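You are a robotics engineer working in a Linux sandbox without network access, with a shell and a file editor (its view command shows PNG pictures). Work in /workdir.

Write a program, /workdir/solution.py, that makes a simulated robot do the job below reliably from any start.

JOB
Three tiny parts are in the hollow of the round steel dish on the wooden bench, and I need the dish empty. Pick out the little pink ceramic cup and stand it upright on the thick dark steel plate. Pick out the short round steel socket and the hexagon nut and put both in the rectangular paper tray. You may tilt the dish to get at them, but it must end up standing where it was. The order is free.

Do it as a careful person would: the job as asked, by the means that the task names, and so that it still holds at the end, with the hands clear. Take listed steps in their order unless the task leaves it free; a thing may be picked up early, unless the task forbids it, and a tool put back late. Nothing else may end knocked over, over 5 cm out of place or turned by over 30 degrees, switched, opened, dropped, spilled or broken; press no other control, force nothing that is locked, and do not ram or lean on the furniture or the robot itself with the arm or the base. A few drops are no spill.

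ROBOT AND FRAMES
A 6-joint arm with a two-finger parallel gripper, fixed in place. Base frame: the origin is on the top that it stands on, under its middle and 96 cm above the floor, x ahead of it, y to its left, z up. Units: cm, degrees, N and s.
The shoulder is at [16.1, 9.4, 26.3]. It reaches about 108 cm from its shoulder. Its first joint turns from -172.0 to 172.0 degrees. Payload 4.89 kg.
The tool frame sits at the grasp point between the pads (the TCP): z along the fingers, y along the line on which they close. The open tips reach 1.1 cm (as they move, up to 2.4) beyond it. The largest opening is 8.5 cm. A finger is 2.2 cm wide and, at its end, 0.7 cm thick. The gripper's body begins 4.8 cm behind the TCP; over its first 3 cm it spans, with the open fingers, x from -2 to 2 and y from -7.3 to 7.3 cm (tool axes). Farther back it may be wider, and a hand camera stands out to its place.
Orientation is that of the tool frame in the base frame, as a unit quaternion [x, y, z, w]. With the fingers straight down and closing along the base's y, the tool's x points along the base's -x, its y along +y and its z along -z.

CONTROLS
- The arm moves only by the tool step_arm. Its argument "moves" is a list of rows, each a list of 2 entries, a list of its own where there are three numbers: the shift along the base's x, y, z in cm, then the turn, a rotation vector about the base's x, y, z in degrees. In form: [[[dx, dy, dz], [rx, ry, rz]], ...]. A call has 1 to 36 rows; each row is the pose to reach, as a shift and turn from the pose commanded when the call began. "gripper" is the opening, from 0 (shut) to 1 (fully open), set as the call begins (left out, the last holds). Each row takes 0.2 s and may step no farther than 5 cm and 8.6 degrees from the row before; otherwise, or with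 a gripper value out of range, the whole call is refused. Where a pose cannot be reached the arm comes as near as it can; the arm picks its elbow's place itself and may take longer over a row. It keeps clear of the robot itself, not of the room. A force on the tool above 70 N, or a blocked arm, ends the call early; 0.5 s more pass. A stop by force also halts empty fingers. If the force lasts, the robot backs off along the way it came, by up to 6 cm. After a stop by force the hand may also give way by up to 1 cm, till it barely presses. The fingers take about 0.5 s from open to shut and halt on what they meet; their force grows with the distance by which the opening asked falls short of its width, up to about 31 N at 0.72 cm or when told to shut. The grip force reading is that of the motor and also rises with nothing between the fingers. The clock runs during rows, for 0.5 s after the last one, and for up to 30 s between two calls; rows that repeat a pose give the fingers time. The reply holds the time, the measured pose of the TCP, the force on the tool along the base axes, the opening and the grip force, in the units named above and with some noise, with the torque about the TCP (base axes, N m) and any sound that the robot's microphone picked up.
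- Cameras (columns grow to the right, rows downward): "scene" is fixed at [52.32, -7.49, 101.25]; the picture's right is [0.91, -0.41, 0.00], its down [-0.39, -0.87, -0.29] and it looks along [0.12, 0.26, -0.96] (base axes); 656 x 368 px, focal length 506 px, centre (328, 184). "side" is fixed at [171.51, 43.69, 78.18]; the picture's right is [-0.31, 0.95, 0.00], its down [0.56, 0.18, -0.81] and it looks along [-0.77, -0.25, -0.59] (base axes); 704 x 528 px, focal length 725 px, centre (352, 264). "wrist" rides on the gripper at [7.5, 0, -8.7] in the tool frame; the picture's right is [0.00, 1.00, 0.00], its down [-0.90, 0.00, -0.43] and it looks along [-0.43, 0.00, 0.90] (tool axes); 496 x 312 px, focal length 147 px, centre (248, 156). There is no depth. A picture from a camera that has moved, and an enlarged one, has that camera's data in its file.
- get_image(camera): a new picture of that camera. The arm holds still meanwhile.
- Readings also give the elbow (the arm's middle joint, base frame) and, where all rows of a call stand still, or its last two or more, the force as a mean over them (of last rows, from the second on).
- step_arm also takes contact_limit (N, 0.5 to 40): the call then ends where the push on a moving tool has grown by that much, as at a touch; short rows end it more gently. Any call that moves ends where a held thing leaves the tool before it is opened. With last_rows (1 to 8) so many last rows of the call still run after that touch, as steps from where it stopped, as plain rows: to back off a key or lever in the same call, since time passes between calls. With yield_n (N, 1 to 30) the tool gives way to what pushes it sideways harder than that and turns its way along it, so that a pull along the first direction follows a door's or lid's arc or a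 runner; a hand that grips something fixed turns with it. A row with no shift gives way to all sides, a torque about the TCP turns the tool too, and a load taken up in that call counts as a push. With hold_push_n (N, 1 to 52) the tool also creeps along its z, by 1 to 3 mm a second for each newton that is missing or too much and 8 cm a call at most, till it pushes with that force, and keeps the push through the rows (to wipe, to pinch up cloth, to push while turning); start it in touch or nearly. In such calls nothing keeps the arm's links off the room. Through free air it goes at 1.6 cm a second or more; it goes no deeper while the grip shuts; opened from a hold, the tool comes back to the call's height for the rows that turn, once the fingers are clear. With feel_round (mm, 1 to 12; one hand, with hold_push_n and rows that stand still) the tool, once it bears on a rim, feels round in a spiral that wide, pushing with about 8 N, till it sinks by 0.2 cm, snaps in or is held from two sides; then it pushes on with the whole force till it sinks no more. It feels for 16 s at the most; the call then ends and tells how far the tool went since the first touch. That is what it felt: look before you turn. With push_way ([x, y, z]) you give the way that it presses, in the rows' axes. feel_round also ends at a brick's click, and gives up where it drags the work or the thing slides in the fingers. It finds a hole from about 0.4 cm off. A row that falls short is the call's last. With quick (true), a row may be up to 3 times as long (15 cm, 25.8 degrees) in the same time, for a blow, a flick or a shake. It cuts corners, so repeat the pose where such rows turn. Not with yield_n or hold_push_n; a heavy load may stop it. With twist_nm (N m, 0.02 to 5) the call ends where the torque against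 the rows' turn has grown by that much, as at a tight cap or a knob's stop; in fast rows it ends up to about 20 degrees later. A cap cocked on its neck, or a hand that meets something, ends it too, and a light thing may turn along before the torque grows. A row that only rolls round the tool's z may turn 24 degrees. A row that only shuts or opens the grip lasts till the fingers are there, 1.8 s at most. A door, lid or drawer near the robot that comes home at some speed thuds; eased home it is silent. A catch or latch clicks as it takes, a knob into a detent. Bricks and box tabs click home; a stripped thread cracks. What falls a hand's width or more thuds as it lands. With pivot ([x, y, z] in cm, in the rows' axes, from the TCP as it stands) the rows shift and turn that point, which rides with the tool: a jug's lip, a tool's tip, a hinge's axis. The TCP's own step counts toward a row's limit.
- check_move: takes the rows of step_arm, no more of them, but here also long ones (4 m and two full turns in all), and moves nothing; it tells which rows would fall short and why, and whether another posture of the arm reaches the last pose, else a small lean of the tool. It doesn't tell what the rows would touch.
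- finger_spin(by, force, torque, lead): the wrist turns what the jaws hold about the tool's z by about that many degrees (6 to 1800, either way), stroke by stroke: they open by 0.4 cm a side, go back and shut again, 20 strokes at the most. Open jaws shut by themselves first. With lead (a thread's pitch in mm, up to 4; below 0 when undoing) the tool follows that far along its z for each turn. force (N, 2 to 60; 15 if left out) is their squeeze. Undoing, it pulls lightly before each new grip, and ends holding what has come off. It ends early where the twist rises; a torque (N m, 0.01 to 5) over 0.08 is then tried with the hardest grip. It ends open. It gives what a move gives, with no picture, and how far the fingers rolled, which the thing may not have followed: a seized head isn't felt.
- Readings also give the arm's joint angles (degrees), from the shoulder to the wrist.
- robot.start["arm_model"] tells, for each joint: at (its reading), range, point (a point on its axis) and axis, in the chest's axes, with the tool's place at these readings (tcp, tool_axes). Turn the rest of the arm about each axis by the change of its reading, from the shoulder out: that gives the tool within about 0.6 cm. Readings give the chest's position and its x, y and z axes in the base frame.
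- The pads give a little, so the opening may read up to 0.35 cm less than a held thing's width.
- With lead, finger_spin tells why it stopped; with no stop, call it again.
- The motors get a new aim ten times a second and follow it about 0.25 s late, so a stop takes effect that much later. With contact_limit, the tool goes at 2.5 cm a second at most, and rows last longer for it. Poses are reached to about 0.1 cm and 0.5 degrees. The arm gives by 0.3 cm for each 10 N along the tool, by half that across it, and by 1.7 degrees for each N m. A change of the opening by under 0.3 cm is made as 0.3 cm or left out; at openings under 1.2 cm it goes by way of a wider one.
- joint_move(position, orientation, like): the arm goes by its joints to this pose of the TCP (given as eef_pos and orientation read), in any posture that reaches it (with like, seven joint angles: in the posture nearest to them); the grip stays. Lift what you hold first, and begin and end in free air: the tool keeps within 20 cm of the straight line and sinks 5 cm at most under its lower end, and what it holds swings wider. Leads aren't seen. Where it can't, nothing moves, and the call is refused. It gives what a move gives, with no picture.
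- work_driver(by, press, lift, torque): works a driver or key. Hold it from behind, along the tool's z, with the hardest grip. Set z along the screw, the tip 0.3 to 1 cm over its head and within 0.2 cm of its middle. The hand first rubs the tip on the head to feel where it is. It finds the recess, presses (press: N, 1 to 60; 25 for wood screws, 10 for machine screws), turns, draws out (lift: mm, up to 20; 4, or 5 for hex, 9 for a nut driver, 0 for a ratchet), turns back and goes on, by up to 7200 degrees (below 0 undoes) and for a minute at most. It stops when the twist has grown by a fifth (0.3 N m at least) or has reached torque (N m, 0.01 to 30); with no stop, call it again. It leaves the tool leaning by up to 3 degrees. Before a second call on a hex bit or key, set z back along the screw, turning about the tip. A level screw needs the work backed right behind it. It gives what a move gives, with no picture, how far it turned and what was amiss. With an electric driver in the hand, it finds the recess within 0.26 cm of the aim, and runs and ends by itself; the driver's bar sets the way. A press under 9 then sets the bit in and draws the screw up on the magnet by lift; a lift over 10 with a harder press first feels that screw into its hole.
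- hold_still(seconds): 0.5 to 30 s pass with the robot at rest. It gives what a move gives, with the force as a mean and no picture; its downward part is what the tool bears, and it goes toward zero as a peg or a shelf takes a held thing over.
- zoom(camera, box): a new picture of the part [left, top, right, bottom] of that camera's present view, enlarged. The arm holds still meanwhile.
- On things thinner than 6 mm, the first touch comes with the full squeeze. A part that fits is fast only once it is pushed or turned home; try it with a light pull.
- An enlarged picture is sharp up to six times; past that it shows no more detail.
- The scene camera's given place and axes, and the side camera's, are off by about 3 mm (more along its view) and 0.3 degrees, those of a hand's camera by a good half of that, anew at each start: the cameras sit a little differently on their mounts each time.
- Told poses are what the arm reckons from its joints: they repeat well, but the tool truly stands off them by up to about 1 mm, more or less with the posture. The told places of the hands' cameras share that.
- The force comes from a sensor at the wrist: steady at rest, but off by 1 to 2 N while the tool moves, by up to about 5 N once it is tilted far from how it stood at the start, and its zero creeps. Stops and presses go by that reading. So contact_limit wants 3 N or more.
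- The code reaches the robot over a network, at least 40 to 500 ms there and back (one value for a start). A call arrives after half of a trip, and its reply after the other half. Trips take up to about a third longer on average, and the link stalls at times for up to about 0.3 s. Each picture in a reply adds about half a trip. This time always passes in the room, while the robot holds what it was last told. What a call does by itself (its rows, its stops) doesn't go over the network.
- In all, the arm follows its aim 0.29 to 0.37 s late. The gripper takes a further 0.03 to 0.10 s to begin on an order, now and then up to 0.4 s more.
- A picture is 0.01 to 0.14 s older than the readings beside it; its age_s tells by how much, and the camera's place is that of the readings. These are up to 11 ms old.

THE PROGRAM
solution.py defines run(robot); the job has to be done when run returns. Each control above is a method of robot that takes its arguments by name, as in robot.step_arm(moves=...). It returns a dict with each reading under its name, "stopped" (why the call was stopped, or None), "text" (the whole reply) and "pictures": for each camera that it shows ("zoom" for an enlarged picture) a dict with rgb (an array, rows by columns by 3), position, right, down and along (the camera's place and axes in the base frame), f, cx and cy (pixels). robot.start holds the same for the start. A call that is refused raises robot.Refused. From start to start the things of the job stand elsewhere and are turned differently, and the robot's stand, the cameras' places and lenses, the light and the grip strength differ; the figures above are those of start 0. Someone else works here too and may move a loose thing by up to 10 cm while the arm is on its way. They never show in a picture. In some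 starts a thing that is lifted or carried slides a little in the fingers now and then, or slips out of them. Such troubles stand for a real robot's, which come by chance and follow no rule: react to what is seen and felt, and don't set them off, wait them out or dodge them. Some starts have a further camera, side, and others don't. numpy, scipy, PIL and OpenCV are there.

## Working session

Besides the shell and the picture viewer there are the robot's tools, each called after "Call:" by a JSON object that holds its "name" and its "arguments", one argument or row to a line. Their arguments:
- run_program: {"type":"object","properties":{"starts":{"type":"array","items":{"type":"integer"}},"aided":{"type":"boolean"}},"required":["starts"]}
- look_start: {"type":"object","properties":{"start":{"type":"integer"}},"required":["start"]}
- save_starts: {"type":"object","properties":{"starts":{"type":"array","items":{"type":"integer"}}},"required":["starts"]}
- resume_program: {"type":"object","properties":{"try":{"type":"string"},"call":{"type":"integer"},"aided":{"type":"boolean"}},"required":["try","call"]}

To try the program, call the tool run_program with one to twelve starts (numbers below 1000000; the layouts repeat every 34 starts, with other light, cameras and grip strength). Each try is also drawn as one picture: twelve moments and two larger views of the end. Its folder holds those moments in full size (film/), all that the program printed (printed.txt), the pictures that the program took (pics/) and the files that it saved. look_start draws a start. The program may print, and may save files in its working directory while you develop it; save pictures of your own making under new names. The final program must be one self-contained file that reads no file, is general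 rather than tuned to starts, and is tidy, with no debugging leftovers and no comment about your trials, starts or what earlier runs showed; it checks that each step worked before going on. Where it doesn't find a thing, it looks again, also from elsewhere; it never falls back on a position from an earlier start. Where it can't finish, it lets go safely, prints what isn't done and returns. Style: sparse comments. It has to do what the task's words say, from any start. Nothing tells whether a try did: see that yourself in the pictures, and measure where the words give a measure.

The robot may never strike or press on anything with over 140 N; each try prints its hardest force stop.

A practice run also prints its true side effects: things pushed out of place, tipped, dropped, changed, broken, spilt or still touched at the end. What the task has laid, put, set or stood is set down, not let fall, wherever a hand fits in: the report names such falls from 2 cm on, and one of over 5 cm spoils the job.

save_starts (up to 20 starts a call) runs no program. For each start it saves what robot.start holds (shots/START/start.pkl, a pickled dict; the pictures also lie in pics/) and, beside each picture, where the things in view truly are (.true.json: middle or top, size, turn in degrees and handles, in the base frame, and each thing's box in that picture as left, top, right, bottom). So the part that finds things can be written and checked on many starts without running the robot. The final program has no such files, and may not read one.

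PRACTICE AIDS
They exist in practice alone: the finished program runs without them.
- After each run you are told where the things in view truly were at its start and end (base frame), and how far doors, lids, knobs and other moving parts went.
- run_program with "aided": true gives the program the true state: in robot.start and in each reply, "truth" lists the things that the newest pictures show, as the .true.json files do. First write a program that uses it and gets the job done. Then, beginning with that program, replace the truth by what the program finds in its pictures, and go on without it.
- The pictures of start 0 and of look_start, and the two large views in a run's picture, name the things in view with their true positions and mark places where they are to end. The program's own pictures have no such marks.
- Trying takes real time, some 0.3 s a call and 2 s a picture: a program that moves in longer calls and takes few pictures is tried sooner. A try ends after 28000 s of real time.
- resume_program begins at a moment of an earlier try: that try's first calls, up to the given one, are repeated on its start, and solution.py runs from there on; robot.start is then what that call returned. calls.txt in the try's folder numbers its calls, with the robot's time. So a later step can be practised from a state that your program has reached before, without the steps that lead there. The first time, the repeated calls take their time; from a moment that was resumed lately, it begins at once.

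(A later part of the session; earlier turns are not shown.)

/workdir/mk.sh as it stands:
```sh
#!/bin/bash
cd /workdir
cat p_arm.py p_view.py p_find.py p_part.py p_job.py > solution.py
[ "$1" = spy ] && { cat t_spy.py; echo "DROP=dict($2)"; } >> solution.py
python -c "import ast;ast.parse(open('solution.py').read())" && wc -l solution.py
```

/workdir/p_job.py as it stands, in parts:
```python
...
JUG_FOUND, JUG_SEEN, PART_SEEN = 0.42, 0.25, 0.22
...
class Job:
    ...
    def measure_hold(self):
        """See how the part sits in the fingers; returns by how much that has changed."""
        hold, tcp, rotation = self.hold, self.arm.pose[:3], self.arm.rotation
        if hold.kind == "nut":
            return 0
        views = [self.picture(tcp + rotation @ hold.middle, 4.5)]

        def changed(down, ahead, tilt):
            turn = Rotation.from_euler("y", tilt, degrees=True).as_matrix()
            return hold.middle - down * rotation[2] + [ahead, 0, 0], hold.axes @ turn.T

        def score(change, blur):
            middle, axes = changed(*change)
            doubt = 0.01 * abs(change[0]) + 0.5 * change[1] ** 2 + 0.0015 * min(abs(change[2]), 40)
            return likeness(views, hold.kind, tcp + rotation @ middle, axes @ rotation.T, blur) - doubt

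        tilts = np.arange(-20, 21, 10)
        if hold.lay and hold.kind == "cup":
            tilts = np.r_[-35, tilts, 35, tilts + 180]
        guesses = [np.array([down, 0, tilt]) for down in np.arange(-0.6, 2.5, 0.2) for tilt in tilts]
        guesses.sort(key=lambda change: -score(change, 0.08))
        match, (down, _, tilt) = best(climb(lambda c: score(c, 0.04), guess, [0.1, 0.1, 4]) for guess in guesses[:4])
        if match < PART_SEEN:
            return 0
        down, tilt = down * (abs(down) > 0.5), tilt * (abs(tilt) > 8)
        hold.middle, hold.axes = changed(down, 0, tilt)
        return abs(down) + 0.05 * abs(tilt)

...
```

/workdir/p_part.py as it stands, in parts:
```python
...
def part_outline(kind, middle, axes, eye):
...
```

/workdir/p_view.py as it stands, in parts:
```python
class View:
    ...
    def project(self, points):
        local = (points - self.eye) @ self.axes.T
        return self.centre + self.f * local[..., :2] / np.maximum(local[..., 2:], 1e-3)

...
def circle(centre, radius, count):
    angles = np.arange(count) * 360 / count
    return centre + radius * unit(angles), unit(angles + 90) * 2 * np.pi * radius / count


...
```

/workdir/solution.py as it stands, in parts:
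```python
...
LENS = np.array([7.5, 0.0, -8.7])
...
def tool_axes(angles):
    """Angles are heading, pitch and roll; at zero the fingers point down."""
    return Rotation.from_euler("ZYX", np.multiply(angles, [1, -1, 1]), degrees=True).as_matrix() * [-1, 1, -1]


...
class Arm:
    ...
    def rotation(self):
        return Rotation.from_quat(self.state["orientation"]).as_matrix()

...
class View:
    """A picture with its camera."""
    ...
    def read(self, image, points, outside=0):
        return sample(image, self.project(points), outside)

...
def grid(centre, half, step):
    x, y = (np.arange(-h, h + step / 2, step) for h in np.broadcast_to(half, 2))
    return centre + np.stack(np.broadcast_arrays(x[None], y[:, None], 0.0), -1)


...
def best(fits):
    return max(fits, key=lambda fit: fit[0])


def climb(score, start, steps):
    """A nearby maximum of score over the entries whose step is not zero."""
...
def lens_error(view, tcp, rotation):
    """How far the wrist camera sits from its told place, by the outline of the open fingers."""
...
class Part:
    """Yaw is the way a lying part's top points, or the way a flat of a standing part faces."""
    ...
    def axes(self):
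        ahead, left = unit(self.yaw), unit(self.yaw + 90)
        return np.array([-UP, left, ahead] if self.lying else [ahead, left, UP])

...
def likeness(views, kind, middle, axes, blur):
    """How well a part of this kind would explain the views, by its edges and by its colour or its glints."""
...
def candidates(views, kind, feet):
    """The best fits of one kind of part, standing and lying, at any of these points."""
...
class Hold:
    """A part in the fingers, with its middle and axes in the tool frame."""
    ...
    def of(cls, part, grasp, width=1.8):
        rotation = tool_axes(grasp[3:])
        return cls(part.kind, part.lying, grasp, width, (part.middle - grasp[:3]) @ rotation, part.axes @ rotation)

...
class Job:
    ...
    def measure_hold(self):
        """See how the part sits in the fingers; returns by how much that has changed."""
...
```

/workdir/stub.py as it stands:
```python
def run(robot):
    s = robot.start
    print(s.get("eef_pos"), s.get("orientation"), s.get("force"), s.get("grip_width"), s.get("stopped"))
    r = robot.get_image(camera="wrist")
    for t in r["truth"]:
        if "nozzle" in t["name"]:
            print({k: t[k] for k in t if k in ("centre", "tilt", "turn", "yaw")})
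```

Call:
{"name": "resume_program", "arguments": {
  "try": "036_start2042",
  "call": 44,
  "aided": true
}}

```text
start 2042: the program ran to its end; ended at 98 s after 1 calls; force stops 0; side effects: nozzle tipped; picture: runs/042_start2042/film.png
truly, at the start (base frame, cm): ceramic nozzle middle [85.1, 17.0, -4.2], turned 0.0 degrees; thick steel plate middle [105.4, 12.6, -7.4], turned -93.0 degrees; socket middle [91.1, 15.0, -5.2], turned 0.0 degrees; paper tray middle [54.6, 18.4, -5.5], turned -139.0 degrees; nut middle [86.1, 12.0, -6.2], turned 0.0 degrees
truly, at the end (base frame, cm): ceramic nozzle middle [106.3, 10.9, -5.9], turned 129.0 degrees; thick steel plate middle [105.4, 12.6, -7.4], turned -93.0 degrees; socket middle [91.1, 15.0, -5.2], turned 0.0 degrees; paper tray middle [54.6, 18.4, -5.5], turned -139.0 degrees; nut middle [86.1, 12.0, -6.2], turned 0.0 degrees; measuring jug middle [123.0, 10.6, -0.7], turned 180.0 degrees; steel parts dish middle [88.1, 15.0, -5.9], turned 0.0 degrees
[107.43, 12.36, 2.48] [-0.262, 0.904, 0.091, 0.324] [-1.2, -0.2, -0.7] 8.53 None
{'centre': [106.3, 10.9, -5.9], 'yaw': 129.0, 'tilt': 90}
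```

```bash
cd /workdir && cp solution.py stub.py && ./mk.sh
```

```text
1240 solution.py
```

```bash
cd /workdir && cp stub.py solution.py
```

```text
(no output)
```

Call:
{"name": "resume_program", "arguments": {
  "try": "036_start2042",
  "call": 32,
  "aided": true
}}

```text
start 2042: the program ran to its end; ended at 75 s after 1 calls; force stops 0; side effects: nozzle is still touched; picture: runs/043_start2042/film.png
truly, at the start (base frame, cm): ceramic nozzle middle [85.1, 17.0, -4.2], turned 0.0 degrees; thick steel plate middle [105.4, 12.6, -7.4], turned -93.0 degrees; socket middle [91.1, 15.0, -5.2], turned 0.0 degrees; paper tray middle [54.6, 18.4, -5.5], turned -139.0 degrees; nut middle [86.1, 12.0, -6.2], turned 0.0 degrees
truly, at the end (base frame, cm): ceramic nozzle middle [85.1, 17.1, -4.2], turned 0.0 degrees; thick steel plate middle [105.4, 12.6, -7.4], turned -93.0 degrees; socket middle [91.1, 15.0, -5.2], turned 0.0 degrees; paper tray middle [54.6, 18.4, -5.5], turned -139.0 degrees; nut middle [86.1, 12.0, -6.2], turned 0.0 degrees; steel parts dish middle [88.1, 15.0, -5.9], turned 0.0 degrees; measuring jug middle [123.0, 10.6, -0.7], turned 180.0 degrees
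[84.86, 17.14, -3.58] [0.176, 0.975, -0.025, 0.135] [-0.1, -1.0, -0.3] 1.8 None
{'centre': [85.1, 17.1, -4.2], 'yaw': 0.0, 'tilt': 0}
```

Call:
{"name": "resume_program", "arguments": {
  "try": "036_start2042",
  "call": 33,
  "aided": true
}}

```text
start 2042: the program ran to its end; ended at 77 s after 1 calls; force stops 0; side effects: nozzle is still touched; picture: runs/044_start2042/film.png
truly, at the start (base frame, cm): ceramic nozzle middle [85.1, 17.0, -4.2], turned 0.0 degrees; thick steel plate middle [105.4, 12.6, -7.4], turned -93.0 degrees; socket middle [91.1, 15.0, -5.2], turned 0.0 degrees; paper tray middle [54.6, 18.4, -5.5], turned -139.0 degrees; nut middle [86.1, 12.0, -6.2], turned 0.0 degrees
truly, at the end (base frame, cm): ceramic nozzle middle [85.2, 17.1, 1.8], turned 0.0 degrees; thick steel plate middle [105.4, 12.6, -7.4], turned -93.0 degrees; socket middle [91.1, 15.0, -5.2], turned 0.0 degrees; paper tray middle [54.6, 18.4, -5.5], turned -139.0 degrees; nut middle [86.1, 12.0, -6.2], turned 0.0 degrees; steel parts dish middle [88.1, 15.0, -5.9], turned 0.0 degrees; measuring jug middle [123.0, 10.6, -0.7], turned 180.0 degrees
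[84.92, 17.14, 2.48] [0.176, 0.975, -0.025, 0.135] [-0.4, -0.3, -1.0] 1.8 None
{'centre': [85.2, 17.1, 1.8], 'yaw': 0.0, 'tilt': 0}
```

Call:
{"name": "resume_program", "arguments": {
  "try": "036_start2042",
  "call": 36,
  "aided": true
}}

```text
start 2042: the program ran to its end; ended at 82 s after 1 calls; force stops 0; side effects: nozzle is still touched; picture: runs/045_start2042/film.png
truly, at the start (base frame, cm): ceramic nozzle middle [85.1, 17.0, -4.2], turned 0.0 degrees; thick steel plate middle [105.4, 12.6, -7.4], turned -93.0 degrees; socket middle [91.1, 15.0, -5.2], turned 0.0 degrees; paper tray middle [54.6, 18.4, -5.5], turned -139.0 degrees; nut middle [86.1, 12.0, -6.2], turned 0.0 degrees
truly, at the end (base frame, cm): ceramic nozzle middle [107.8, 12.5, 2.0], turned 53.0 degrees; thick steel plate middle [105.4, 12.6, -7.4], turned -93.0 degrees; socket middle [91.1, 15.0, -5.2], turned 0.0 degrees; paper tray middle [54.6, 18.4, -5.5], turned -139.0 degrees; nut middle [86.1, 12.0, -6.2], turned 0.0 degrees; measuring jug middle [123.0, 10.6, -0.7], turned 180.0 degrees; steel parts dish middle [88.1, 15.0, -5.9], turned 0.0 degrees
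[107.44, 12.26, 2.45] [-0.261, 0.903, 0.095, 0.327] [-1.3, -0.4, -1.0] 1.8 None
{'centre': [107.8, 12.5, 2.0], 'yaw': 53.0, 'tilt': 26}
```

```bash
cd /workdir && ./mk.sh && cat runs/036_start2042/pics/043_zoom.json && sed -n 56,100p runs/036_start2042/calls.txt | tr '\n' ';' && python - <<'E'
import cv2,numpy as np
ims=[cv2.resize(cv2.imread(f'runs/036_start2042/pics/{k:03d}_zoom.png'),(600,378)) for k in (40,43,47,90,128,281)]
cv2.imwrite('sheet_b.png',np.vstack([np.hstack(ims[:3]),np.hstack(ims[3:])]))
E
```

```text
1240 solution.py
{"position": [75.92, 20.48, 8.81], "right": [0.3485, 0.9373, -0.0014], "down": [0.7044, -0.261, 0.66], "along": [0.6184, -0.231, -0.7512], "f": 411.9, "cx": 249.4, "cy": 64.6, "age_s": 0.123}56 116.8 s zoom;57 122.1 s step_arm;58 123.7 s check_move;59 125.9 s step_arm;60 132.7 s step_arm;61 134.1 s step_arm;62 136.3 s step_arm;63 138.8 s step_arm;64 139.2 s zoom;65 141.9 s step_arm;66 142.3 s zoom;67 144.7 s step_arm;68 146.1 s step_arm;69 147.7 s step_arm;70 150.1 s step_arm;71 150.5 s zoom;72 151.5 s check_move;73 152.9 s step_arm;74 159.7 s step_arm;75 162.0 s step_arm;76 163.4 s step_arm;77 164.9 s step_arm;78 167.3 s step_arm;79 169.1 s step_arm;80 170.5 s check_move;81 172.7 s step_arm;82 179.5 s step_arm;83 180.9 s step_arm;84 183.1 s step_arm;85 183.5 s zoom;86 186.0 s check_move;87 187.8 s step_arm;88 188.1 s zoom;89 193.6 s step_arm;90 196.1 s check_move;91 198.4 s step_arm;92 205.2 s step_arm;93 206.6 s step_arm;94 208.8 s step_arm;95 211.3 s step_arm;96 211.6 s zoom;97 214.4 s step_arm;98 214.7 s zoom;99 216.7 s step_arm;100 218.1 s step_arm;
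```

View /workdir/sheet_b.png

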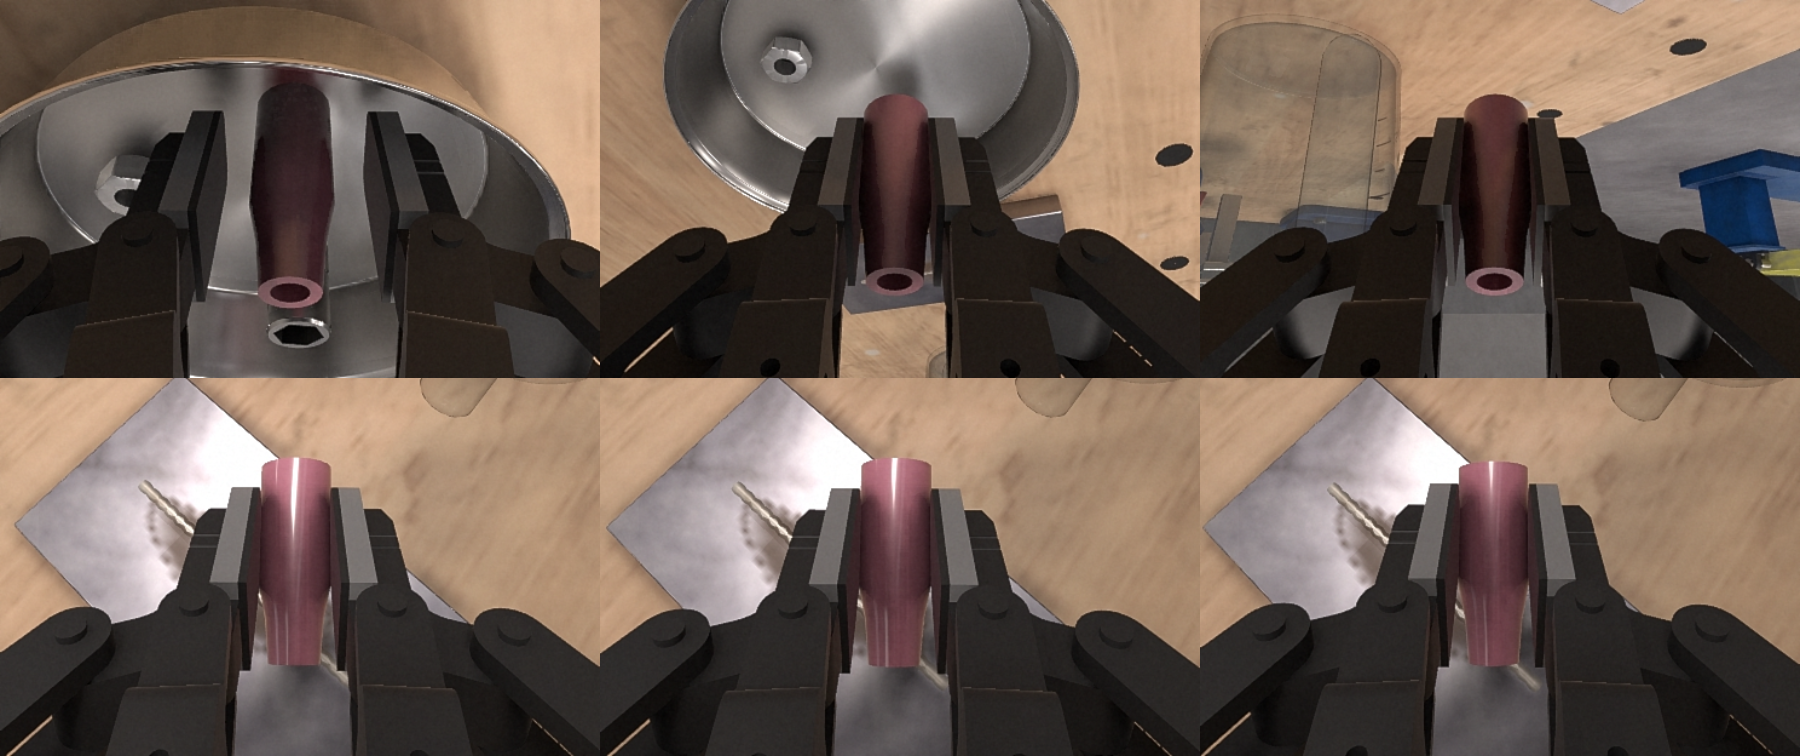

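```bash
cd /workdir && cat > t60.py <<'E'
import json,sys,numpy as np,cv2
from PIL import Image
from solution import *
D='runs/036_start2042/pics/'
def load(n):
    j=json.load(open(D+n+'.json')); j['rgb']=np.array(Image.open(D+n+'.png').convert('RGB')); return View(j)
v0=load('000_wrist')
print(v0.eye,v0.axes,v0.f)
CA=np.array([[0,1,0],[-.9,0,-.43],[-.43,0,.9]]); u,_,vt=np.linalg.svd(CA); CA=u@vt
R0=np.diag([-1.,1,-1]); CA=v0.axes@R0; print(CA)
def tool(v):
    R=v.axes.T@CA; u,_,vt=np.linalg.svd(R); R=u@vt; return v.eye-R@LENS,R
v=load('005_wrist'); t,R=tool(v); print(t,lens_error(v,t,R))
sc,err=lens_error(v,t,R)
v=load('043_zoom'); t,R=tool(v); print(t)
v.eye+=R@err
for dx in (-.15,0,.15):
  for dz in (-.15,0,.15):
    mid=(np.array([85.05+dx,17.05,-4.3+dz])-[84.86,17.14,-3.58])@R; mid[1]=0; axes=np.eye(3)@R
    def changed(down, ahead, tilt):
        turn = Rotation.from_euler("y", tilt, degrees=True).as_matrix()
        return mid - down * R[2] + [ahead, 0, 0], axes @ turn.T
    def score(change, blur):
        middle, ax = changed(*change)
        doubt = 0.01 * abs(change[0]) + 0.5 * change[1] ** 2 + 0.0015 * min(abs(change[2]), 40)
        return likeness([v], 'cup', t + R @ middle, ax @ R.T, blur) - doubt
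    guesses = [np.array([down, 0, tilt]) for down in np.arange(-0.6, 2.5, 0.2) for tilt in np.arange(-20, 21, 10)]
    guesses.sort(key=lambda change: -score(change, 0.08))
    print(dx,dz,[g.round(1).tolist() for g in guesses[:4]])
    print('   ',[(round(s,2),c.round(2).tolist()) for s,c in (climb(lambda c: score(c, 0.04), guess, [0.1, 0.1, 4]) for guess in guesses[:4]+[np.zeros(3)])])
E
OMP_NUM_THREADS=1 python t60.py; ls t4*.py t5*.py
```

```text
[37.19  3.74 27.24] [[ 1.500e-03  1.000e+00  2.000e-04]
 [ 9.029e-01 -1.400e-03  4.298e-01]
 [ 4.298e-01 -4.000e-04 -9.029e-01]] 146.6
[[-1.500e-03  1.000e+00 -2.000e-04]
 [-9.029e-01 -1.400e-03 -4.298e-01]
 [-4.298e-01 -4.000e-04  9.029e-01]]
[91.47183808 12.04790755 18.89072007] (np.float64(0.6945035293852719), array([ 0.00333462,  0.17907755, -0.04197595]))
[84.90982499 17.13788964  2.48913416]
-0.15 -0.15 [[-0.2, 0.0, 0.0], [0.0, 0.0, 0.0], [-0.4, 0.0, 10.0], [-0.4, 0.0, 20.0]]
    [(np.float64(0.42), [-0.06, -0.07, 0.0]), (np.float64(0.42), [-0.06, -0.07, -0.05]), (np.float64(0.3), [-0.3, -0.06, 8.01]), (np.float64(0.28), [-0.31, -0.14, 23.71]), (np.float64(0.42), [-0.06, -0.07, -0.05])]
-0.15 0 [[0.0, 0.0, 0.0], [-0.2, 0.0, 10.0], [0.2, 0.0, 10.0], [0.2, 0.0, 0.0]]
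    [(np.float64(0.42), [0.05, -0.03, -0.41]), (np.float64(0.3), [-0.16, -0.05, 8.29]), (np.float64(0.42), [0.08, -0.06, -0.06]), (np.float64(0.42), [0.08, -0.06, -0.03]), (np.float64(0.42), [0.05, -0.03, -0.41])]
-0.15 0.15 [[0.2, 0.0, 0.0], [0.0, 0.0, 10.0], [0.0, 0.0, 0.0], [0.4, 0.0, 10.0]]
    [(np.float64(0.42), [0.23, -0.06, -0.09]), (np.float64(0.3), [-0.0, -0.06, 8.19]), (np.float64(0.42), [0.23, -0.06, -0.07]), (np.float64(0.42), [0.24, -0.07, 0.01]), (np.float64(0.42), [0.23, -0.06, -0.07])]
0 -0.15 [[0.0, 0.0, 0.0], [-0.2, 0.0, 10.0], [-0.4, 0.0, 20.0], [-0.2, 0.0, 0.0]]
    [(np.float64(0.43), [-0.03, -0.0, 0.57]), (np.float64(0.31), [-0.24, -0.03, 9.69]), (np.float64(0.29), [-0.32, -0.05, 23.92]), (np.float64(0.43), [-0.02, -0.01, 0.56]), (np.float64(0.43), [-0.03, -0.0, 0.57])]
0 0 [[0.2, 0.0, 0.0], [0.0, 0.0, 0.0], [-0.2, 0.0, 20.0], [-0.2, 0.0, 10.0]]
    [(np.float64(0.43), [0.12, 0.0, 0.48]), (np.float64(0.43), [0.12, 0.01, 0.4]), (np.float64(0.29), [-0.16, -0.07, 23.69]), (np.float64(0.31), [-0.09, -0.03, 9.91]), (np.float64(0.43), [0.12, 0.01, 0.4])]
0 0.15 [[0.2, 0.0, 0.0], [0.0, 0.0, 10.0], [0.4, 0.0, 0.0], [0.0, 0.0, 20.0]]
    [(np.float64(0.43), [0.26, 0.01, 0.42]), (np.float64(0.31), [0.05, -0.02, 9.6]), (np.float64(0.43), [0.27, 0.01, 0.53]), (np.float64(0.29), [-0.01, -0.06, 23.81]), (np.float64(0.31), [0.06, -0.03, 9.91])]
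0.15 -0.15 [[0.0, 0.0, 0.0], [-0.2, 0.0, 10.0], [0.2, 0.0, 10.0], [0.2, 0.0, 0.0]]
    [(np.float64(0.42), [0.02, 0.05, 1.26]), (np.float64(0.31), [-0.17, -0.01, 11.8]), (np.float64(0.42), [0.02, 0.06, 1.31]), (np.float64(0.42), [0.02, 0.06, 1.36]), (np.float64(0.42), [0.02, 0.05, 1.26])]
0.15 0 [[0.2, 0.0, 0.0], [0.0, 0.0, 10.0], [0.2, 0.0, 10.0], [-0.2, 0.0, 20.0]]
    [(np.float64(0.42), [0.18, 0.05, 1.37]), (np.float64(0.31), [-0.02, -0.01, 11.74]), (np.float64(0.42), [0.16, 0.06, 1.29]), (np.float64(0.3), [-0.06, -0.12, 21.9]), (np.float64(0.42), [0.15, 0.07, 1.29])]
0.15 0.15 [[0.4, 0.0, 0.0], [0.0, 0.0, 20.0], [0.2, 0.0, 10.0], [0.4, 0.0, 10.0]]
    [(np.float64(0.42), [0.32, 0.06, 1.31]), (np.float64(0.3), [0.08, -0.11, 21.73]), (np.float64(0.31), [0.37, -0.14, 11.23]), (np.float64(0.42), [0.32, 0.05, 1.33]), (np.float64(0.31), [0.1, 0.01, 11.98])]
t4.py
t40.py
t41.py
t42.py
t43.py
t44.py
t45.py
t46.py
t47.py
t48.py
t49.py
t5.py
t50.py
t51.py
t52.py
t53.py
```

```bash
cd /workdir && grep -l measure_hold t*.py; ls runs/*/log.pkl | wc -l; ls runs/*/log.pkl | cut -c6-8 | sort | uniq -c | tr '\n' ' '; python - <<'E'
import pickle
L=pickle.load(open('runs/038_start2042/log.pkl','rb'))
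for e in L:
    if 'measure_hold' in e['tag']:
        print(e['tag'],e['hold'],e['pose'],e['err'],e['truth']['ceramic nozzle'],e['pics'].keys()); break
E
cat $(grep -l measure_hold t[0-9]*.py | tail -1)
```

```text
t18.py
t_spy.py
214
      6 005       1 006      12 007       2 008      12 009       8 010      10 011       8 012      12 017      12 018      12 019      12 020      12 021      12 022      12 023      12 024      12 025      12 026      12 027       6 030       6 031       4 032       6 033       1 038 pick/measure_hold {'kind': 'cup', 'lay': False, 'grasp': array([ 84.93      ,  17.14      ,  -3.59      , -19.73516938,
        16.28104407,  -0.32186456]), 'width': 1.8, 'middle': array([0.02777249, 0.        , 0.73577372]), 'axes': array([[-0.90351699,  0.33915014,  0.26198134],
       [ 0.32413176,  0.9407168 , -0.09995248],
       [-0.28034915, -0.00539229, -0.95988295]])} [ 84.88        17.19         2.48       -19.73516938  16.28104407
  -0.32186456] [-0.01150084  0.21383902  0.00075894] {'name': 'ceramic nozzle', 'centre': [85.1, 17.1, 1.8], 'size': [1.8, 1.8, 4.7], 'yaw': 0.0, 'tilt': 1, 'foot_top_z': [-0.5, 4.2]} dict_keys(['zoom'])
from dev import *
from multiprocessing import Pool
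cv2.setNumThreads(1)
def meas(v,kind,middle0,axes0,tcp,R,steps,pen):
    def changed(down, ahead, tilt):
        turn = Rotation.from_euler("y", tilt, degrees=True).as_matrix()
        return middle0 - down * R[2] + [ahead, 0, 0], axes0 @ turn.T
    def score(change, blur):
        middle, axes = changed(*change)
        return likeness([v], kind, tcp + R @ middle, axes @ R.T, blur) - np.abs(change)@pen[:3]-pen[3]*change[1]**2
    guesses = [np.array([down, 0, tilt]) for down in np.arange(-0.6, 2.5, 0.2) for tilt in ((-20, -10, 0, 10, 20) if steps[2] else (0,))]
    guesses.sort(key=lambda change: -score(change, 0.08))
    m, c = best(climb(lambda c: score(c, 0.04), guess, steps) for guess in guesses[:4])
    return m,changed(*c)[0],c[2]
def one(d):
    L=pickle.load(open(d+'/log.pkl','rb')); out=[]; h0=None
    for e in L:
        if 'measure_hold' not in e['tag']: continue
        h=e['hold']
        if e['tag'].startswith('pick'): h0=h
        v=View(list(e['pics'].values())[0]); R=tool_axes(e['pose'][3:]); v.eye+=R@e['err']; t=e['truth'][NAME[h['kind']]]
        rel=(np.array(t['centre'])-e['pose'][:3])@R; row=[h['kind']=='cup',np.linalg.norm(rel-h0['middle'])]
        for steps,pen in (([.1,0,0],[.01,0,0,0]),([.1,.1,0],[.01,0,0,.5]),([.1,0,4],[.01,0,.0015,0]),([.1,.1,4],[.01,0,.0015,.5])):
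            m,mid,tilt=meas(v,h['kind'],h0['middle'],h0['axes'],e['pose'][:3],R,steps,np.array(pen)); row+=[m,np.linalg.norm(mid-rel),tilt]
        out.append(row)
    return out
if __name__=='__main__':
    A=np.array(sum(Pool(2).map(one,sorted(glob.glob('runs/01[0-9]_start*'))),[]))
    for c in (0,1):
        B=A[A[:,0]==c]; print('cup' if c else 'socket',len(B),'prior err',np.percentile(B[:,1],[50,90,97,100]).round(2))
        for k in range(4): print('  score',np.percentile(B[:,2+3*k],[0,5,50]).round(2),'err',np.percentile(B[:,3+3*k],[50,90,97,100]).round(2),'tilt',np.percentile(abs(B[:,4+3*k]),[50,90,97,100]).round(1))
    print(A[A[:,1]>.5].round(2))
```

```bash
cd /workdir && cat > t61.py <<'E'
import glob,pickle,json,time,numpy as np,cv2
from PIL import Image
from solution import *
from multiprocessing import Pool
cv2.setNumThreads(1)
NAME={'cup':'ceramic nozzle','socket':'socket','nut':'nut'}
def collect(d):
    out=[]
    for e in pickle.load(open(d,'rb')):
        if 'measure_hold' in e['tag'] and e.get('hold') and 'lay' in e['hold'] and NAME[e['hold']['kind']] in e['truth']:
            out.append(dict(run=d[5:-8],tag=e['tag'],pic=list(e['pics'].values())[0],hold=e['hold'],pose=e['pose'],err=e['err'],t=e['truth'][NAME[e['hold']['kind']]]))
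    return out
if __name__=='__main__':
    S=sum(Pool(2).map(collect,sorted(glob.glob('runs/0[123]*/log.pkl'))),[])
    D='runs/036_start2042/pics/'
    def pic(n):
        j=json.load(open(D+n+'.json')); j['rgb']=np.array(Image.open(D+n+'.png').convert('RGB')); return j
    CA=View(pic('000_wrist')).axes@np.diag([-1.,1,-1]); err=np.array([0.003,0.179,-0.042])
    def pose(n):
        v=View(pic(n)); R=v.axes.T@CA; u,_,vt=np.linalg.svd(R); R=u@vt
        return np.r_[v.eye-R@LENS,Rotation.from_matrix(R*[-1,1,-1]).as_euler('ZYX',degrees=True)*[1,-1,1]]
    def view(n):
        v=View(pic(n)); v.eye+=tool_axes(pose(n)[3:])@err; return v
    def add(n,part,g):
        h=Hold.of(part,g); h.middle[1]=0; p=pose(n); R=tool_axes(p[3:])
        for k in range(6): S.append(dict(run='2042_'+n,tag='pick',pic=pic(n),hold=vars(h),pose=p,err=err,t=dict(centre=p[:3]+R@h.middle,tilt=np.degrees(np.arccos((R@h.axes[2])[2])))))
    g=pose('043_zoom'); g[:3]=[84.86,17.14,-3.58]; add('043_zoom',Part('cup',np.array([85.1,17.1,-6.55]),0,False),g)
    for a,b,c,d in (('068','071','084','090'),('107','110','122','128'),('262','265','276','281')):
        vs=[view(a+'_zoom'),view(b+'_zoom')]
        part=max(candidates(vs,'cup',grid(np.array([106,11,-6.8]),3,.3).reshape(-1,3)),key=lambda p:p.score); print(part,pose(c+'_zoom'),pose(d+'_zoom'))
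        add(d+'_zoom',part,pose(c+'_zoom'))
    pickle.dump(S,open('holds.pkl','wb')); print(len(S))
E
OMP_NUM_THREADS=1 python t61.py
cat > t62.py <<'E'
import sys,pickle,time,numpy as np,cv2,importlib
from multiprocessing import Pool
cv2.setNumThreads(1)
S=pickle.load(open('holds.pkl','rb'))
def one(a):
    name,i,rep=a; M=importlib.import_module(name); e=S[i]; rng=np.random.default_rng(i*10+rep)
    h=M.Hold(**{k:np.copy(v) if isinstance(v,np.ndarray) else v for k,v in e['hold'].items()})
    if rep:
        h.middle=h.middle+rng.normal(0,.09,3)*[1,0,1]; h.axes=h.axes@M.Rotation.from_euler('y',rng.normal(0,1),degrees=True).as_matrix()
    R=M.tool_axes(e['pose'][3:]); v=M.View(e['pic']); v.eye+=R@(e['err']+(rep>0)*rng.normal(0,.03,3))
    job=M.Job.__new__(M.Job); job.hold=h; job.arm=type('A',(),dict(pose=e['pose'],rotation=R)); job.picture=lambda *a:v
    rel=(np.array(e['t']['centre'])-e['pose'][:3])@R; tilt=lambda:np.degrees(np.arccos(np.clip((R@h.axes[2])[2],-1,1)))
    dt=lambda:abs(tilt()-e['t']['tilt']) if h.kind=='cup' else min(abs(tilt()-e['t']['tilt']),abs(180-tilt()-e['t']['tilt']))
    a0,b0=np.linalg.norm(rel-h.middle),dt(); t=time.process_time(); r=job.measure_hold()
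    return i,h.kind=='cup',h.lay,a0,b0,r,np.linalg.norm(rel-h.middle),dt(),time.process_time()-t
if __name__=='__main__':
  for name in sys.argv[1:]:
    A=np.array(Pool(2).map(one,[(name,i,r) for i in range(len(S)) for r in range(3)],20),float); np.save(name+'_holds.npy',A)
    print(name,'time',A[:,8].mean().round(2),A[:,8].max().round(2))
    for cup in (1,0):
      for lay in (0,1):
        B=A[(A[:,1]==cup)&(A[:,2]==lay)]; same=(B[:,3]<.42)&(B[:,4]<6); gone=B[:,3]>3.5; ch=((B[:,3]>.7)|(B[:,4]>11))&~gone; bad=(B[:,6]>.65)|(B[:,7]>11)
        print(' cup' if cup else ' socket','lay' if lay else 'std',len(B),'unchanged',same.sum(),'false alarm',(same&(B[:,5]>0)).sum(),'bad',(same&bad).sum(),'| changed',ch.sum(),'bad',(ch&bad).sum(),'| between bad',(~same&~ch&~gone&bad).sum())
E
time OMP_NUM_THREADS=1 python t62.py final_v2
```

```text
Part(kind='cup', foot=array([106.13002492,  10.92457813,  -6.8       ]), yaw=np.float64(218.63384616212937), lying=True, score=np.float64(0.5081602321592555)) [ 105.76956399   10.42896407   -4.08449506 -141.10829378  -45.03897144
    0.24234848] [ 105.85888201   10.20974439    2.50701197 -141.21436961  -45.14060441
    0.16367098]
Part(kind='cup', foot=array([106.33342917,  10.7114713 ,  -6.8       ]), yaw=np.float64(218.48284268039149), lying=True, score=np.float64(0.4974750890652637)) [ 1.06013911e+02  1.01742229e+01 -4.07427649e+00 -1.41505657e+02
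 -4.50572313e+01  8.87268360e-03] [ 1.06035174e+02  1.00662834e+01  2.51589415e+00 -1.41500087e+02
 -4.50685897e+01  3.98003823e-03]
Part(kind='cup', foot=array([106.56494245,  10.61211346,  -6.8       ]), yaw=np.float64(218.71634146273664), lying=True, score=np.float64(0.5147325562651027)) [ 106.24211517   10.11379067   -4.08106551 -140.5214489   -44.56961412
    0.34897122] [ 106.2728282    10.06869294    2.55115427 -141.02895456  -45.40232651
    0.21615413]
420
final_v2 time 0.24 0.56
 cup std 519 unchanged 491 false alarm 2 bad 0 | changed 0 bad 0 | between bad 0
 cup lay 150 unchanged 147 false alarm 40 bad 33 | changed 3 bad 1 | between bad 0
 socket std 519 unchanged 502 false alarm 3 bad 1 | changed 9 bad 6 | between bad 0
 socket lay 72 unchanged 57 false alarm 9 bad 4 | changed 6 bad 4 | between bad 3/workdir/t61.py:26: RuntimeWarning: invalid value encountered in arccos
  for k in range(6): S.append(dict(run='2042_'+n,tag='pick',pic=pic(n),hold=vars(h),pose=p,err=err,t=dict(centre=p[:3]+R@h.middle,tilt=np.degrees(np.arccos((R@h.axes[2])[2])))))

real	2m39.593s
user	5m3.545s
sys	0m6.147s
```

```bash
cd /workdir && cp p_job.py p_job_v2.py && python - <<'E'
s=open('p_job.py').read()
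a=s.index("        def changed(down, ahead, tilt):"); b=s.index("        if match < PART_SEEN:")
new='''        def changed(down, ahead, tilt):
            turn = Rotation.from_euler("y", tilt, degrees=True).as_matrix()
            return hold.middle + np.stack([down, ahead], -1) @ [-rotation[2], [1, 0, 0]], hold.axes @ turn.T

        def score(down, ahead, tilt, blur):
            middle, axes = changed(down, ahead, tilt)
            doubt = 0.01 * abs(down) + 0.5 * ahead ** 2 + 0.0015 * min(abs(tilt), 40)
            return likeness(views, hold.kind, tcp + middle @ rotation.T, axes @ rotation.T, blur) - doubt

        tilts = np.arange(-25, 26, 5)
        if hold.lay and hold.kind == "cup":
            tilts = np.r_[-35, tilts, 35, tilts + 180]
        downs, aheads = np.mgrid[-0.6:2.5:0.06, -0.2:0.21:0.1].reshape(2, -1)
        guesses = [best(zip(score(downs, aheads, tilt, 0.05), np.c_[downs, aheads, 0 * downs + tilt])) for tilt in tilts]
        guesses.sort(key=lambda guess: -guess[0])
        match, (down, _, tilt) = best(climb(lambda change: score(*change, 0.04), guess, [0.06, 0.06, 3])
                                      for _, guess in guesses[:4])
'''
s=s[:a]+new+s[b:]
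open('p_job.py','w').write(s)
E
./mk.sh && cp solution.py cand1.py && OMP_NUM_THREADS=1 python t62.py cand1 && cat > t63.py <<'E'
import sys,pickle,numpy as np
S=pickle.load(open('holds.pkl','rb')); A=np.load(sys.argv[1]+'_holds.npy')
for r in A:
    same=r[3]<.42 and r[4]<6; bad=r[6]>.65 or r[7]>11
    if (same and r[5]>0) or (bad and r[3]<3.5): e=S[int(r[0])]; print(int(r[0]),e['run'],e['tag'],e['hold']['kind'],'lay' if r[2] else 'std','prior',r[3:5].round(1),'ret',r[5].round(2),'post',r[6:8].round(1))
E
python t63.py cand1
```

```text
1242 solution.py
cand1 time 0.25 0.77
 cup std 519 unchanged 491 false alarm 2 bad 0 | changed 0 bad 0 | between bad 0
 cup lay 150 unchanged 147 false alarm 27 bad 26 | changed 3 bad 0 | between bad 0
 socket std 519 unchanged 502 false alarm 5 bad 1 | changed 9 bad 6 | between bad 0
 socket lay 72 unchanged 57 false alarm 11 bad 3 | changed 6 bad 4 | between bad 3
46 023_start349 pick/measure_hold cup lay prior [0. 0.] ret 2.62 post [ 1.2 28. ]
46 023_start349 pick/measure_hold cup lay prior [0.1 1.3] ret 2.55 post [ 1.3 27.9]
46 023_start349 pick/measure_hold cup lay prior [0.  2.2] ret 2.48 post [ 1.2 28. ]
71 023_start353 pick/measure_hold socket lay prior [0.2 1.7] ret 1.38 post [ 0.3 14.9]
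71 023_start353 pick/measure_hold socket lay prior [0.3 1.6] ret 1.36 post [ 0.3 15.4]
125 024_start360 pick/measure_hold socket lay prior [0.5 1. ] ret 1.74 post [ 0.9 13.3]
125 024_start360 pick/measure_hold socket lay prior [0.5 0.3] ret 1.63 post [ 0.8 12.8]
125 024_start360 pick/measure_hold socket lay prior [0.5 0. ] ret 1.6 post [ 0.8 12.9]
141 025_start317 pick/measure_hold socket lay prior [0.2 1. ] ret 0.53 post [0.4 1. ]
141 025_start317 pick/measure_hold socket lay prior [0.3 1. ] ret 0.75 post [0.6 1. ]
142 025_start317 put/measure_hold socket lay prior [0.7 0.9] ret 0.94 post [0.7 0.8]
142 025_start317 put/measure_hold socket lay prior [0.7 0.9] ret 0.72 post [0.7 0.8]
143 025_start317 put/measure_hold socket lay prior [0.4 0.8] ret 0.48 post [0.4 0.8]
170 025_start380 pick/measure_hold cup std prior [0.1 0. ] ret 0.4 post [0.1 8. ]
175 025_start380 pick/measure_hold socket lay prior [0.2 0. ] ret 0.43 post [0.2 8.5]
175 025_start380 pick/measure_hold socket lay prior [0.2 0.1] ret 0.4 post [0.2 7.9]
175 025_start380 pick/measure_hold socket lay prior [0.1 0.2] ret 1.75 post [ 0.8 19.4]
176 025_start380 put/measure_hold socket lay prior [ 0.8 20.3] ret 0.47 post [ 0.8 11. ]
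176 025_start380 put/measure_hold socket lay prior [ 0.7 18.7] ret 0.94 post [0.7 0. ]
187 025_start384 pick/measure_hold socket lay prior [0.3 0.7] ret 0.53 post [0.3 0.7]
192 025_start386 pick/measure_hold socket std prior [0.2 0.7] ret 0.62 post [0.8 0.7]
253 026_start419 pick/measure_hold socket lay prior [0.4 1.7] ret 0.57 post [0.3 1.7]
254 026_start419 put/measure_hold socket lay prior [0.2 1. ] ret 0.56 post [0.4 1. ]
263 027_start421 put/measure_hold socket std prior [0.1 0.2] ret 0.5 post [0.6 0.2]
288 027_start427 pick/measure_hold socket std prior [0.3 0.6] ret 0.54 post [0.3 0.6]
298 027_start429 pick/measure_hold socket std prior [0.4 4.4] ret 0.55 post [0.2 4.4]
352 032_start1163 put/measure_hold cup std prior [0.3 1.3] ret 0.53 post [0.4 1.3]
358 032_start1170 put/measure_hold socket std prior [1.  0.1] ret 0.0 post [1.  0.1]
358 032_start1170 put/measure_hold socket std prior [1.1 1.2] ret 0.0 post [1.1 1.2]
358 032_start1170 put/measure_hold socket std prior [1.  1.1] ret 0.0 post [1.  1.1]
359 032_start1170 put/measure_hold socket std prior [1.  0.2] ret 0.0 post [1.  0.2]
359 032_start1170 put/measure_hold socket std prior [1.1 0.1] ret 0.0 post [1.1 0.1]
359 032_start1170 put/measure_hold socket std prior [0.9 0.2] ret 0.0 post [0.9 0.2]
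381 033_start1204 put/measure_hold socket std prior [0.3 0. ] ret 0.68 post [0.3 7.1]
402 2042_090_zoom pick cup lay prior [0.1 0.6] ret 2.52 post [2.5 0.6]
403 2042_090_zoom pick cup lay prior [0.1 1.5] ret 2.43 post [2.4 1.5]
405 2042_090_zoom pick cup lay prior [0.1 0.5] ret 1.1 post [ 0.7 10.7]
405 2042_090_zoom pick cup lay prior [0. 1.] ret 1.35 post [1.4 1. ]
406 2042_090_zoom pick cup lay prior [0.  0.7] ret 2.68 post [2.7 0.7]
406 2042_090_zoom pick cup lay prior [0.1 1.1] ret 2.05 post [2.1 1.1]
407 2042_090_zoom pick cup lay prior [0.1 0.3] ret 2.65 post [2.7 0.3]
408 2042_128_zoom pick cup lay prior [0. 0.] ret 2.35 post [2.4 0. ]
408 2042_128_zoom pick cup lay prior [0.1 0.2] ret 1.09 post [0.6 9.2]
408 2042_128_zoom pick cup lay prior [0.1 0. ] ret 1.25 post [1.3 0. ]
409 2042_128_zoom pick cup lay prior [0. 0.] ret 2.35 post [2.4 0. ]
409 2042_128_zoom pick cup lay prior [0.1 1.3] ret 1.2 post [1.2 1.3]
410 2042_128_zoom pick cup lay prior [0. 0.] ret 2.35 post [2.4 0. ]
410 2042_128_zoom pick cup lay prior [0.  0.3] ret 1.24 post [ 0.7 10.7]
410 2042_128_zoom pick cup lay prior [0.1 0.3] ret 2.43 post [2.4 0.3]
411 2042_128_zoom pick cup lay prior [0. 0.] ret 2.35 post [2.4 0. ]
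411 2042_128_zoom pick cup lay prior [0.1 0.9] ret 1.07 post [1.2 0.9]
412 2042_128_zoom pick cup lay prior [0. 0.] ret 2.35 post [2.4 0. ]
412 2042_128_zoom pick cup lay prior [0.1 2. ] ret 1.29 post [ 0.6 14.3]
412 2042_128_zoom pick cup lay prior [0.1 0. ] ret 1.45 post [1.  9.2]
413 2042_128_zoom pick cup lay prior [0. 0.] ret 2.35 post [2.4 0. ]
413 2042_128_zoom pick cup lay prior [0.1 0.5] ret 1.45 post [ 0.7 15.1]
414 2042_281_zoom pick cup lay prior [0.1 1.2] ret 1.9 post [1.8 1.2]
415 2042_281_zoom pick cup lay prior [0.1 0.2] ret 2.02 post [2.  0.2]
```

```bash
cd /workdir && cat > t64.py <<'E'
import sys,pickle,numpy as np,cv2,importlib
M=importlib.import_module(sys.argv[1]); S=pickle.load(open('holds.pkl','rb')); ims=[]
for i in map(int,sys.argv[2:]):
    e=S[i]; h=M.Hold(**e['hold']); R=M.tool_axes(e['pose'][3:]); v=M.View(e['pic']); v.eye+=R@e['err']; tcp=e['pose'][:3]
    job=M.Job.__new__(M.Job); job.hold=h; job.arm=type('A',(),dict(pose=e['pose'],rotation=R)); job.picture=lambda *a:v
    im=cv2.resize(np.array(e['pic']['rgb'])[...,::-1],None,fx=2,fy=2,interpolation=cv2.INTER_CUBIC)
    for col in ((0,255,0),(0,255,255)):
        mid,ax=tcp+R@h.middle,h.axes@R.T; P,St=M.part_outline(h.kind,mid,ax,v.eye)
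        for p in v.project(P[np.linalg.norm(St,axis=1)>0]): cv2.circle(im,tuple(map(int,p*2+1)),2,col,-1)
        print(i,e['run'],h.middle.round(2),[round(float(M.likeness([v],h.kind,mid+R[:,1]*y,ax,.04)),2) for y in (-.1,-.05,0,.05,.1)],'pink',v.read(v.pink,mid+M.CORE*[1,1,2.3]@ax).mean().round(2))
        job.measure_hold()
    ims.append(cv2.resize(im[:,im.shape[1]//4:-im.shape[1]//4],(498,624)))
cv2.imwrite('ov.png',np.hstack(ims))
E
OMP_NUM_THREADS=1 python t64.py cand1 408 46 71 358
```

```text
408 2042_128_zoom [-0.9   0.    1.72] [0.16, 0.17, 0.2, 0.2, 0.17] pink 1.0
408 2042_128_zoom [-2.56 -0.    3.38] [0.22, 0.25, 0.25, 0.22, 0.2] pink 1.0
46 023_start349 [0.15 0.   2.43] [0.06, 0.06, 0.07, 0.06, 0.06] pink 0.45
46 023_start349 [0.94 0.   3.36] [0.16, 0.2, 0.22, 0.22, 0.21] pink 0.88
71 023_start353 [-0.03  0.    1.97] [0.14, 0.16, 0.2, 0.24, 0.2] pink 0.0
71 023_start353 [-0.03  0.    1.97] [0.14, 0.16, 0.2, 0.24, 0.2] pink 0.0
358 032_start1170 [0.02 0.   1.34] [0.21, 0.21, 0.21, 0.23, 0.2] pink 0.0
358 032_start1170 [0.02 0.   1.34] [0.21, 0.21, 0.21, 0.23, 0.2] pink 0.0
```

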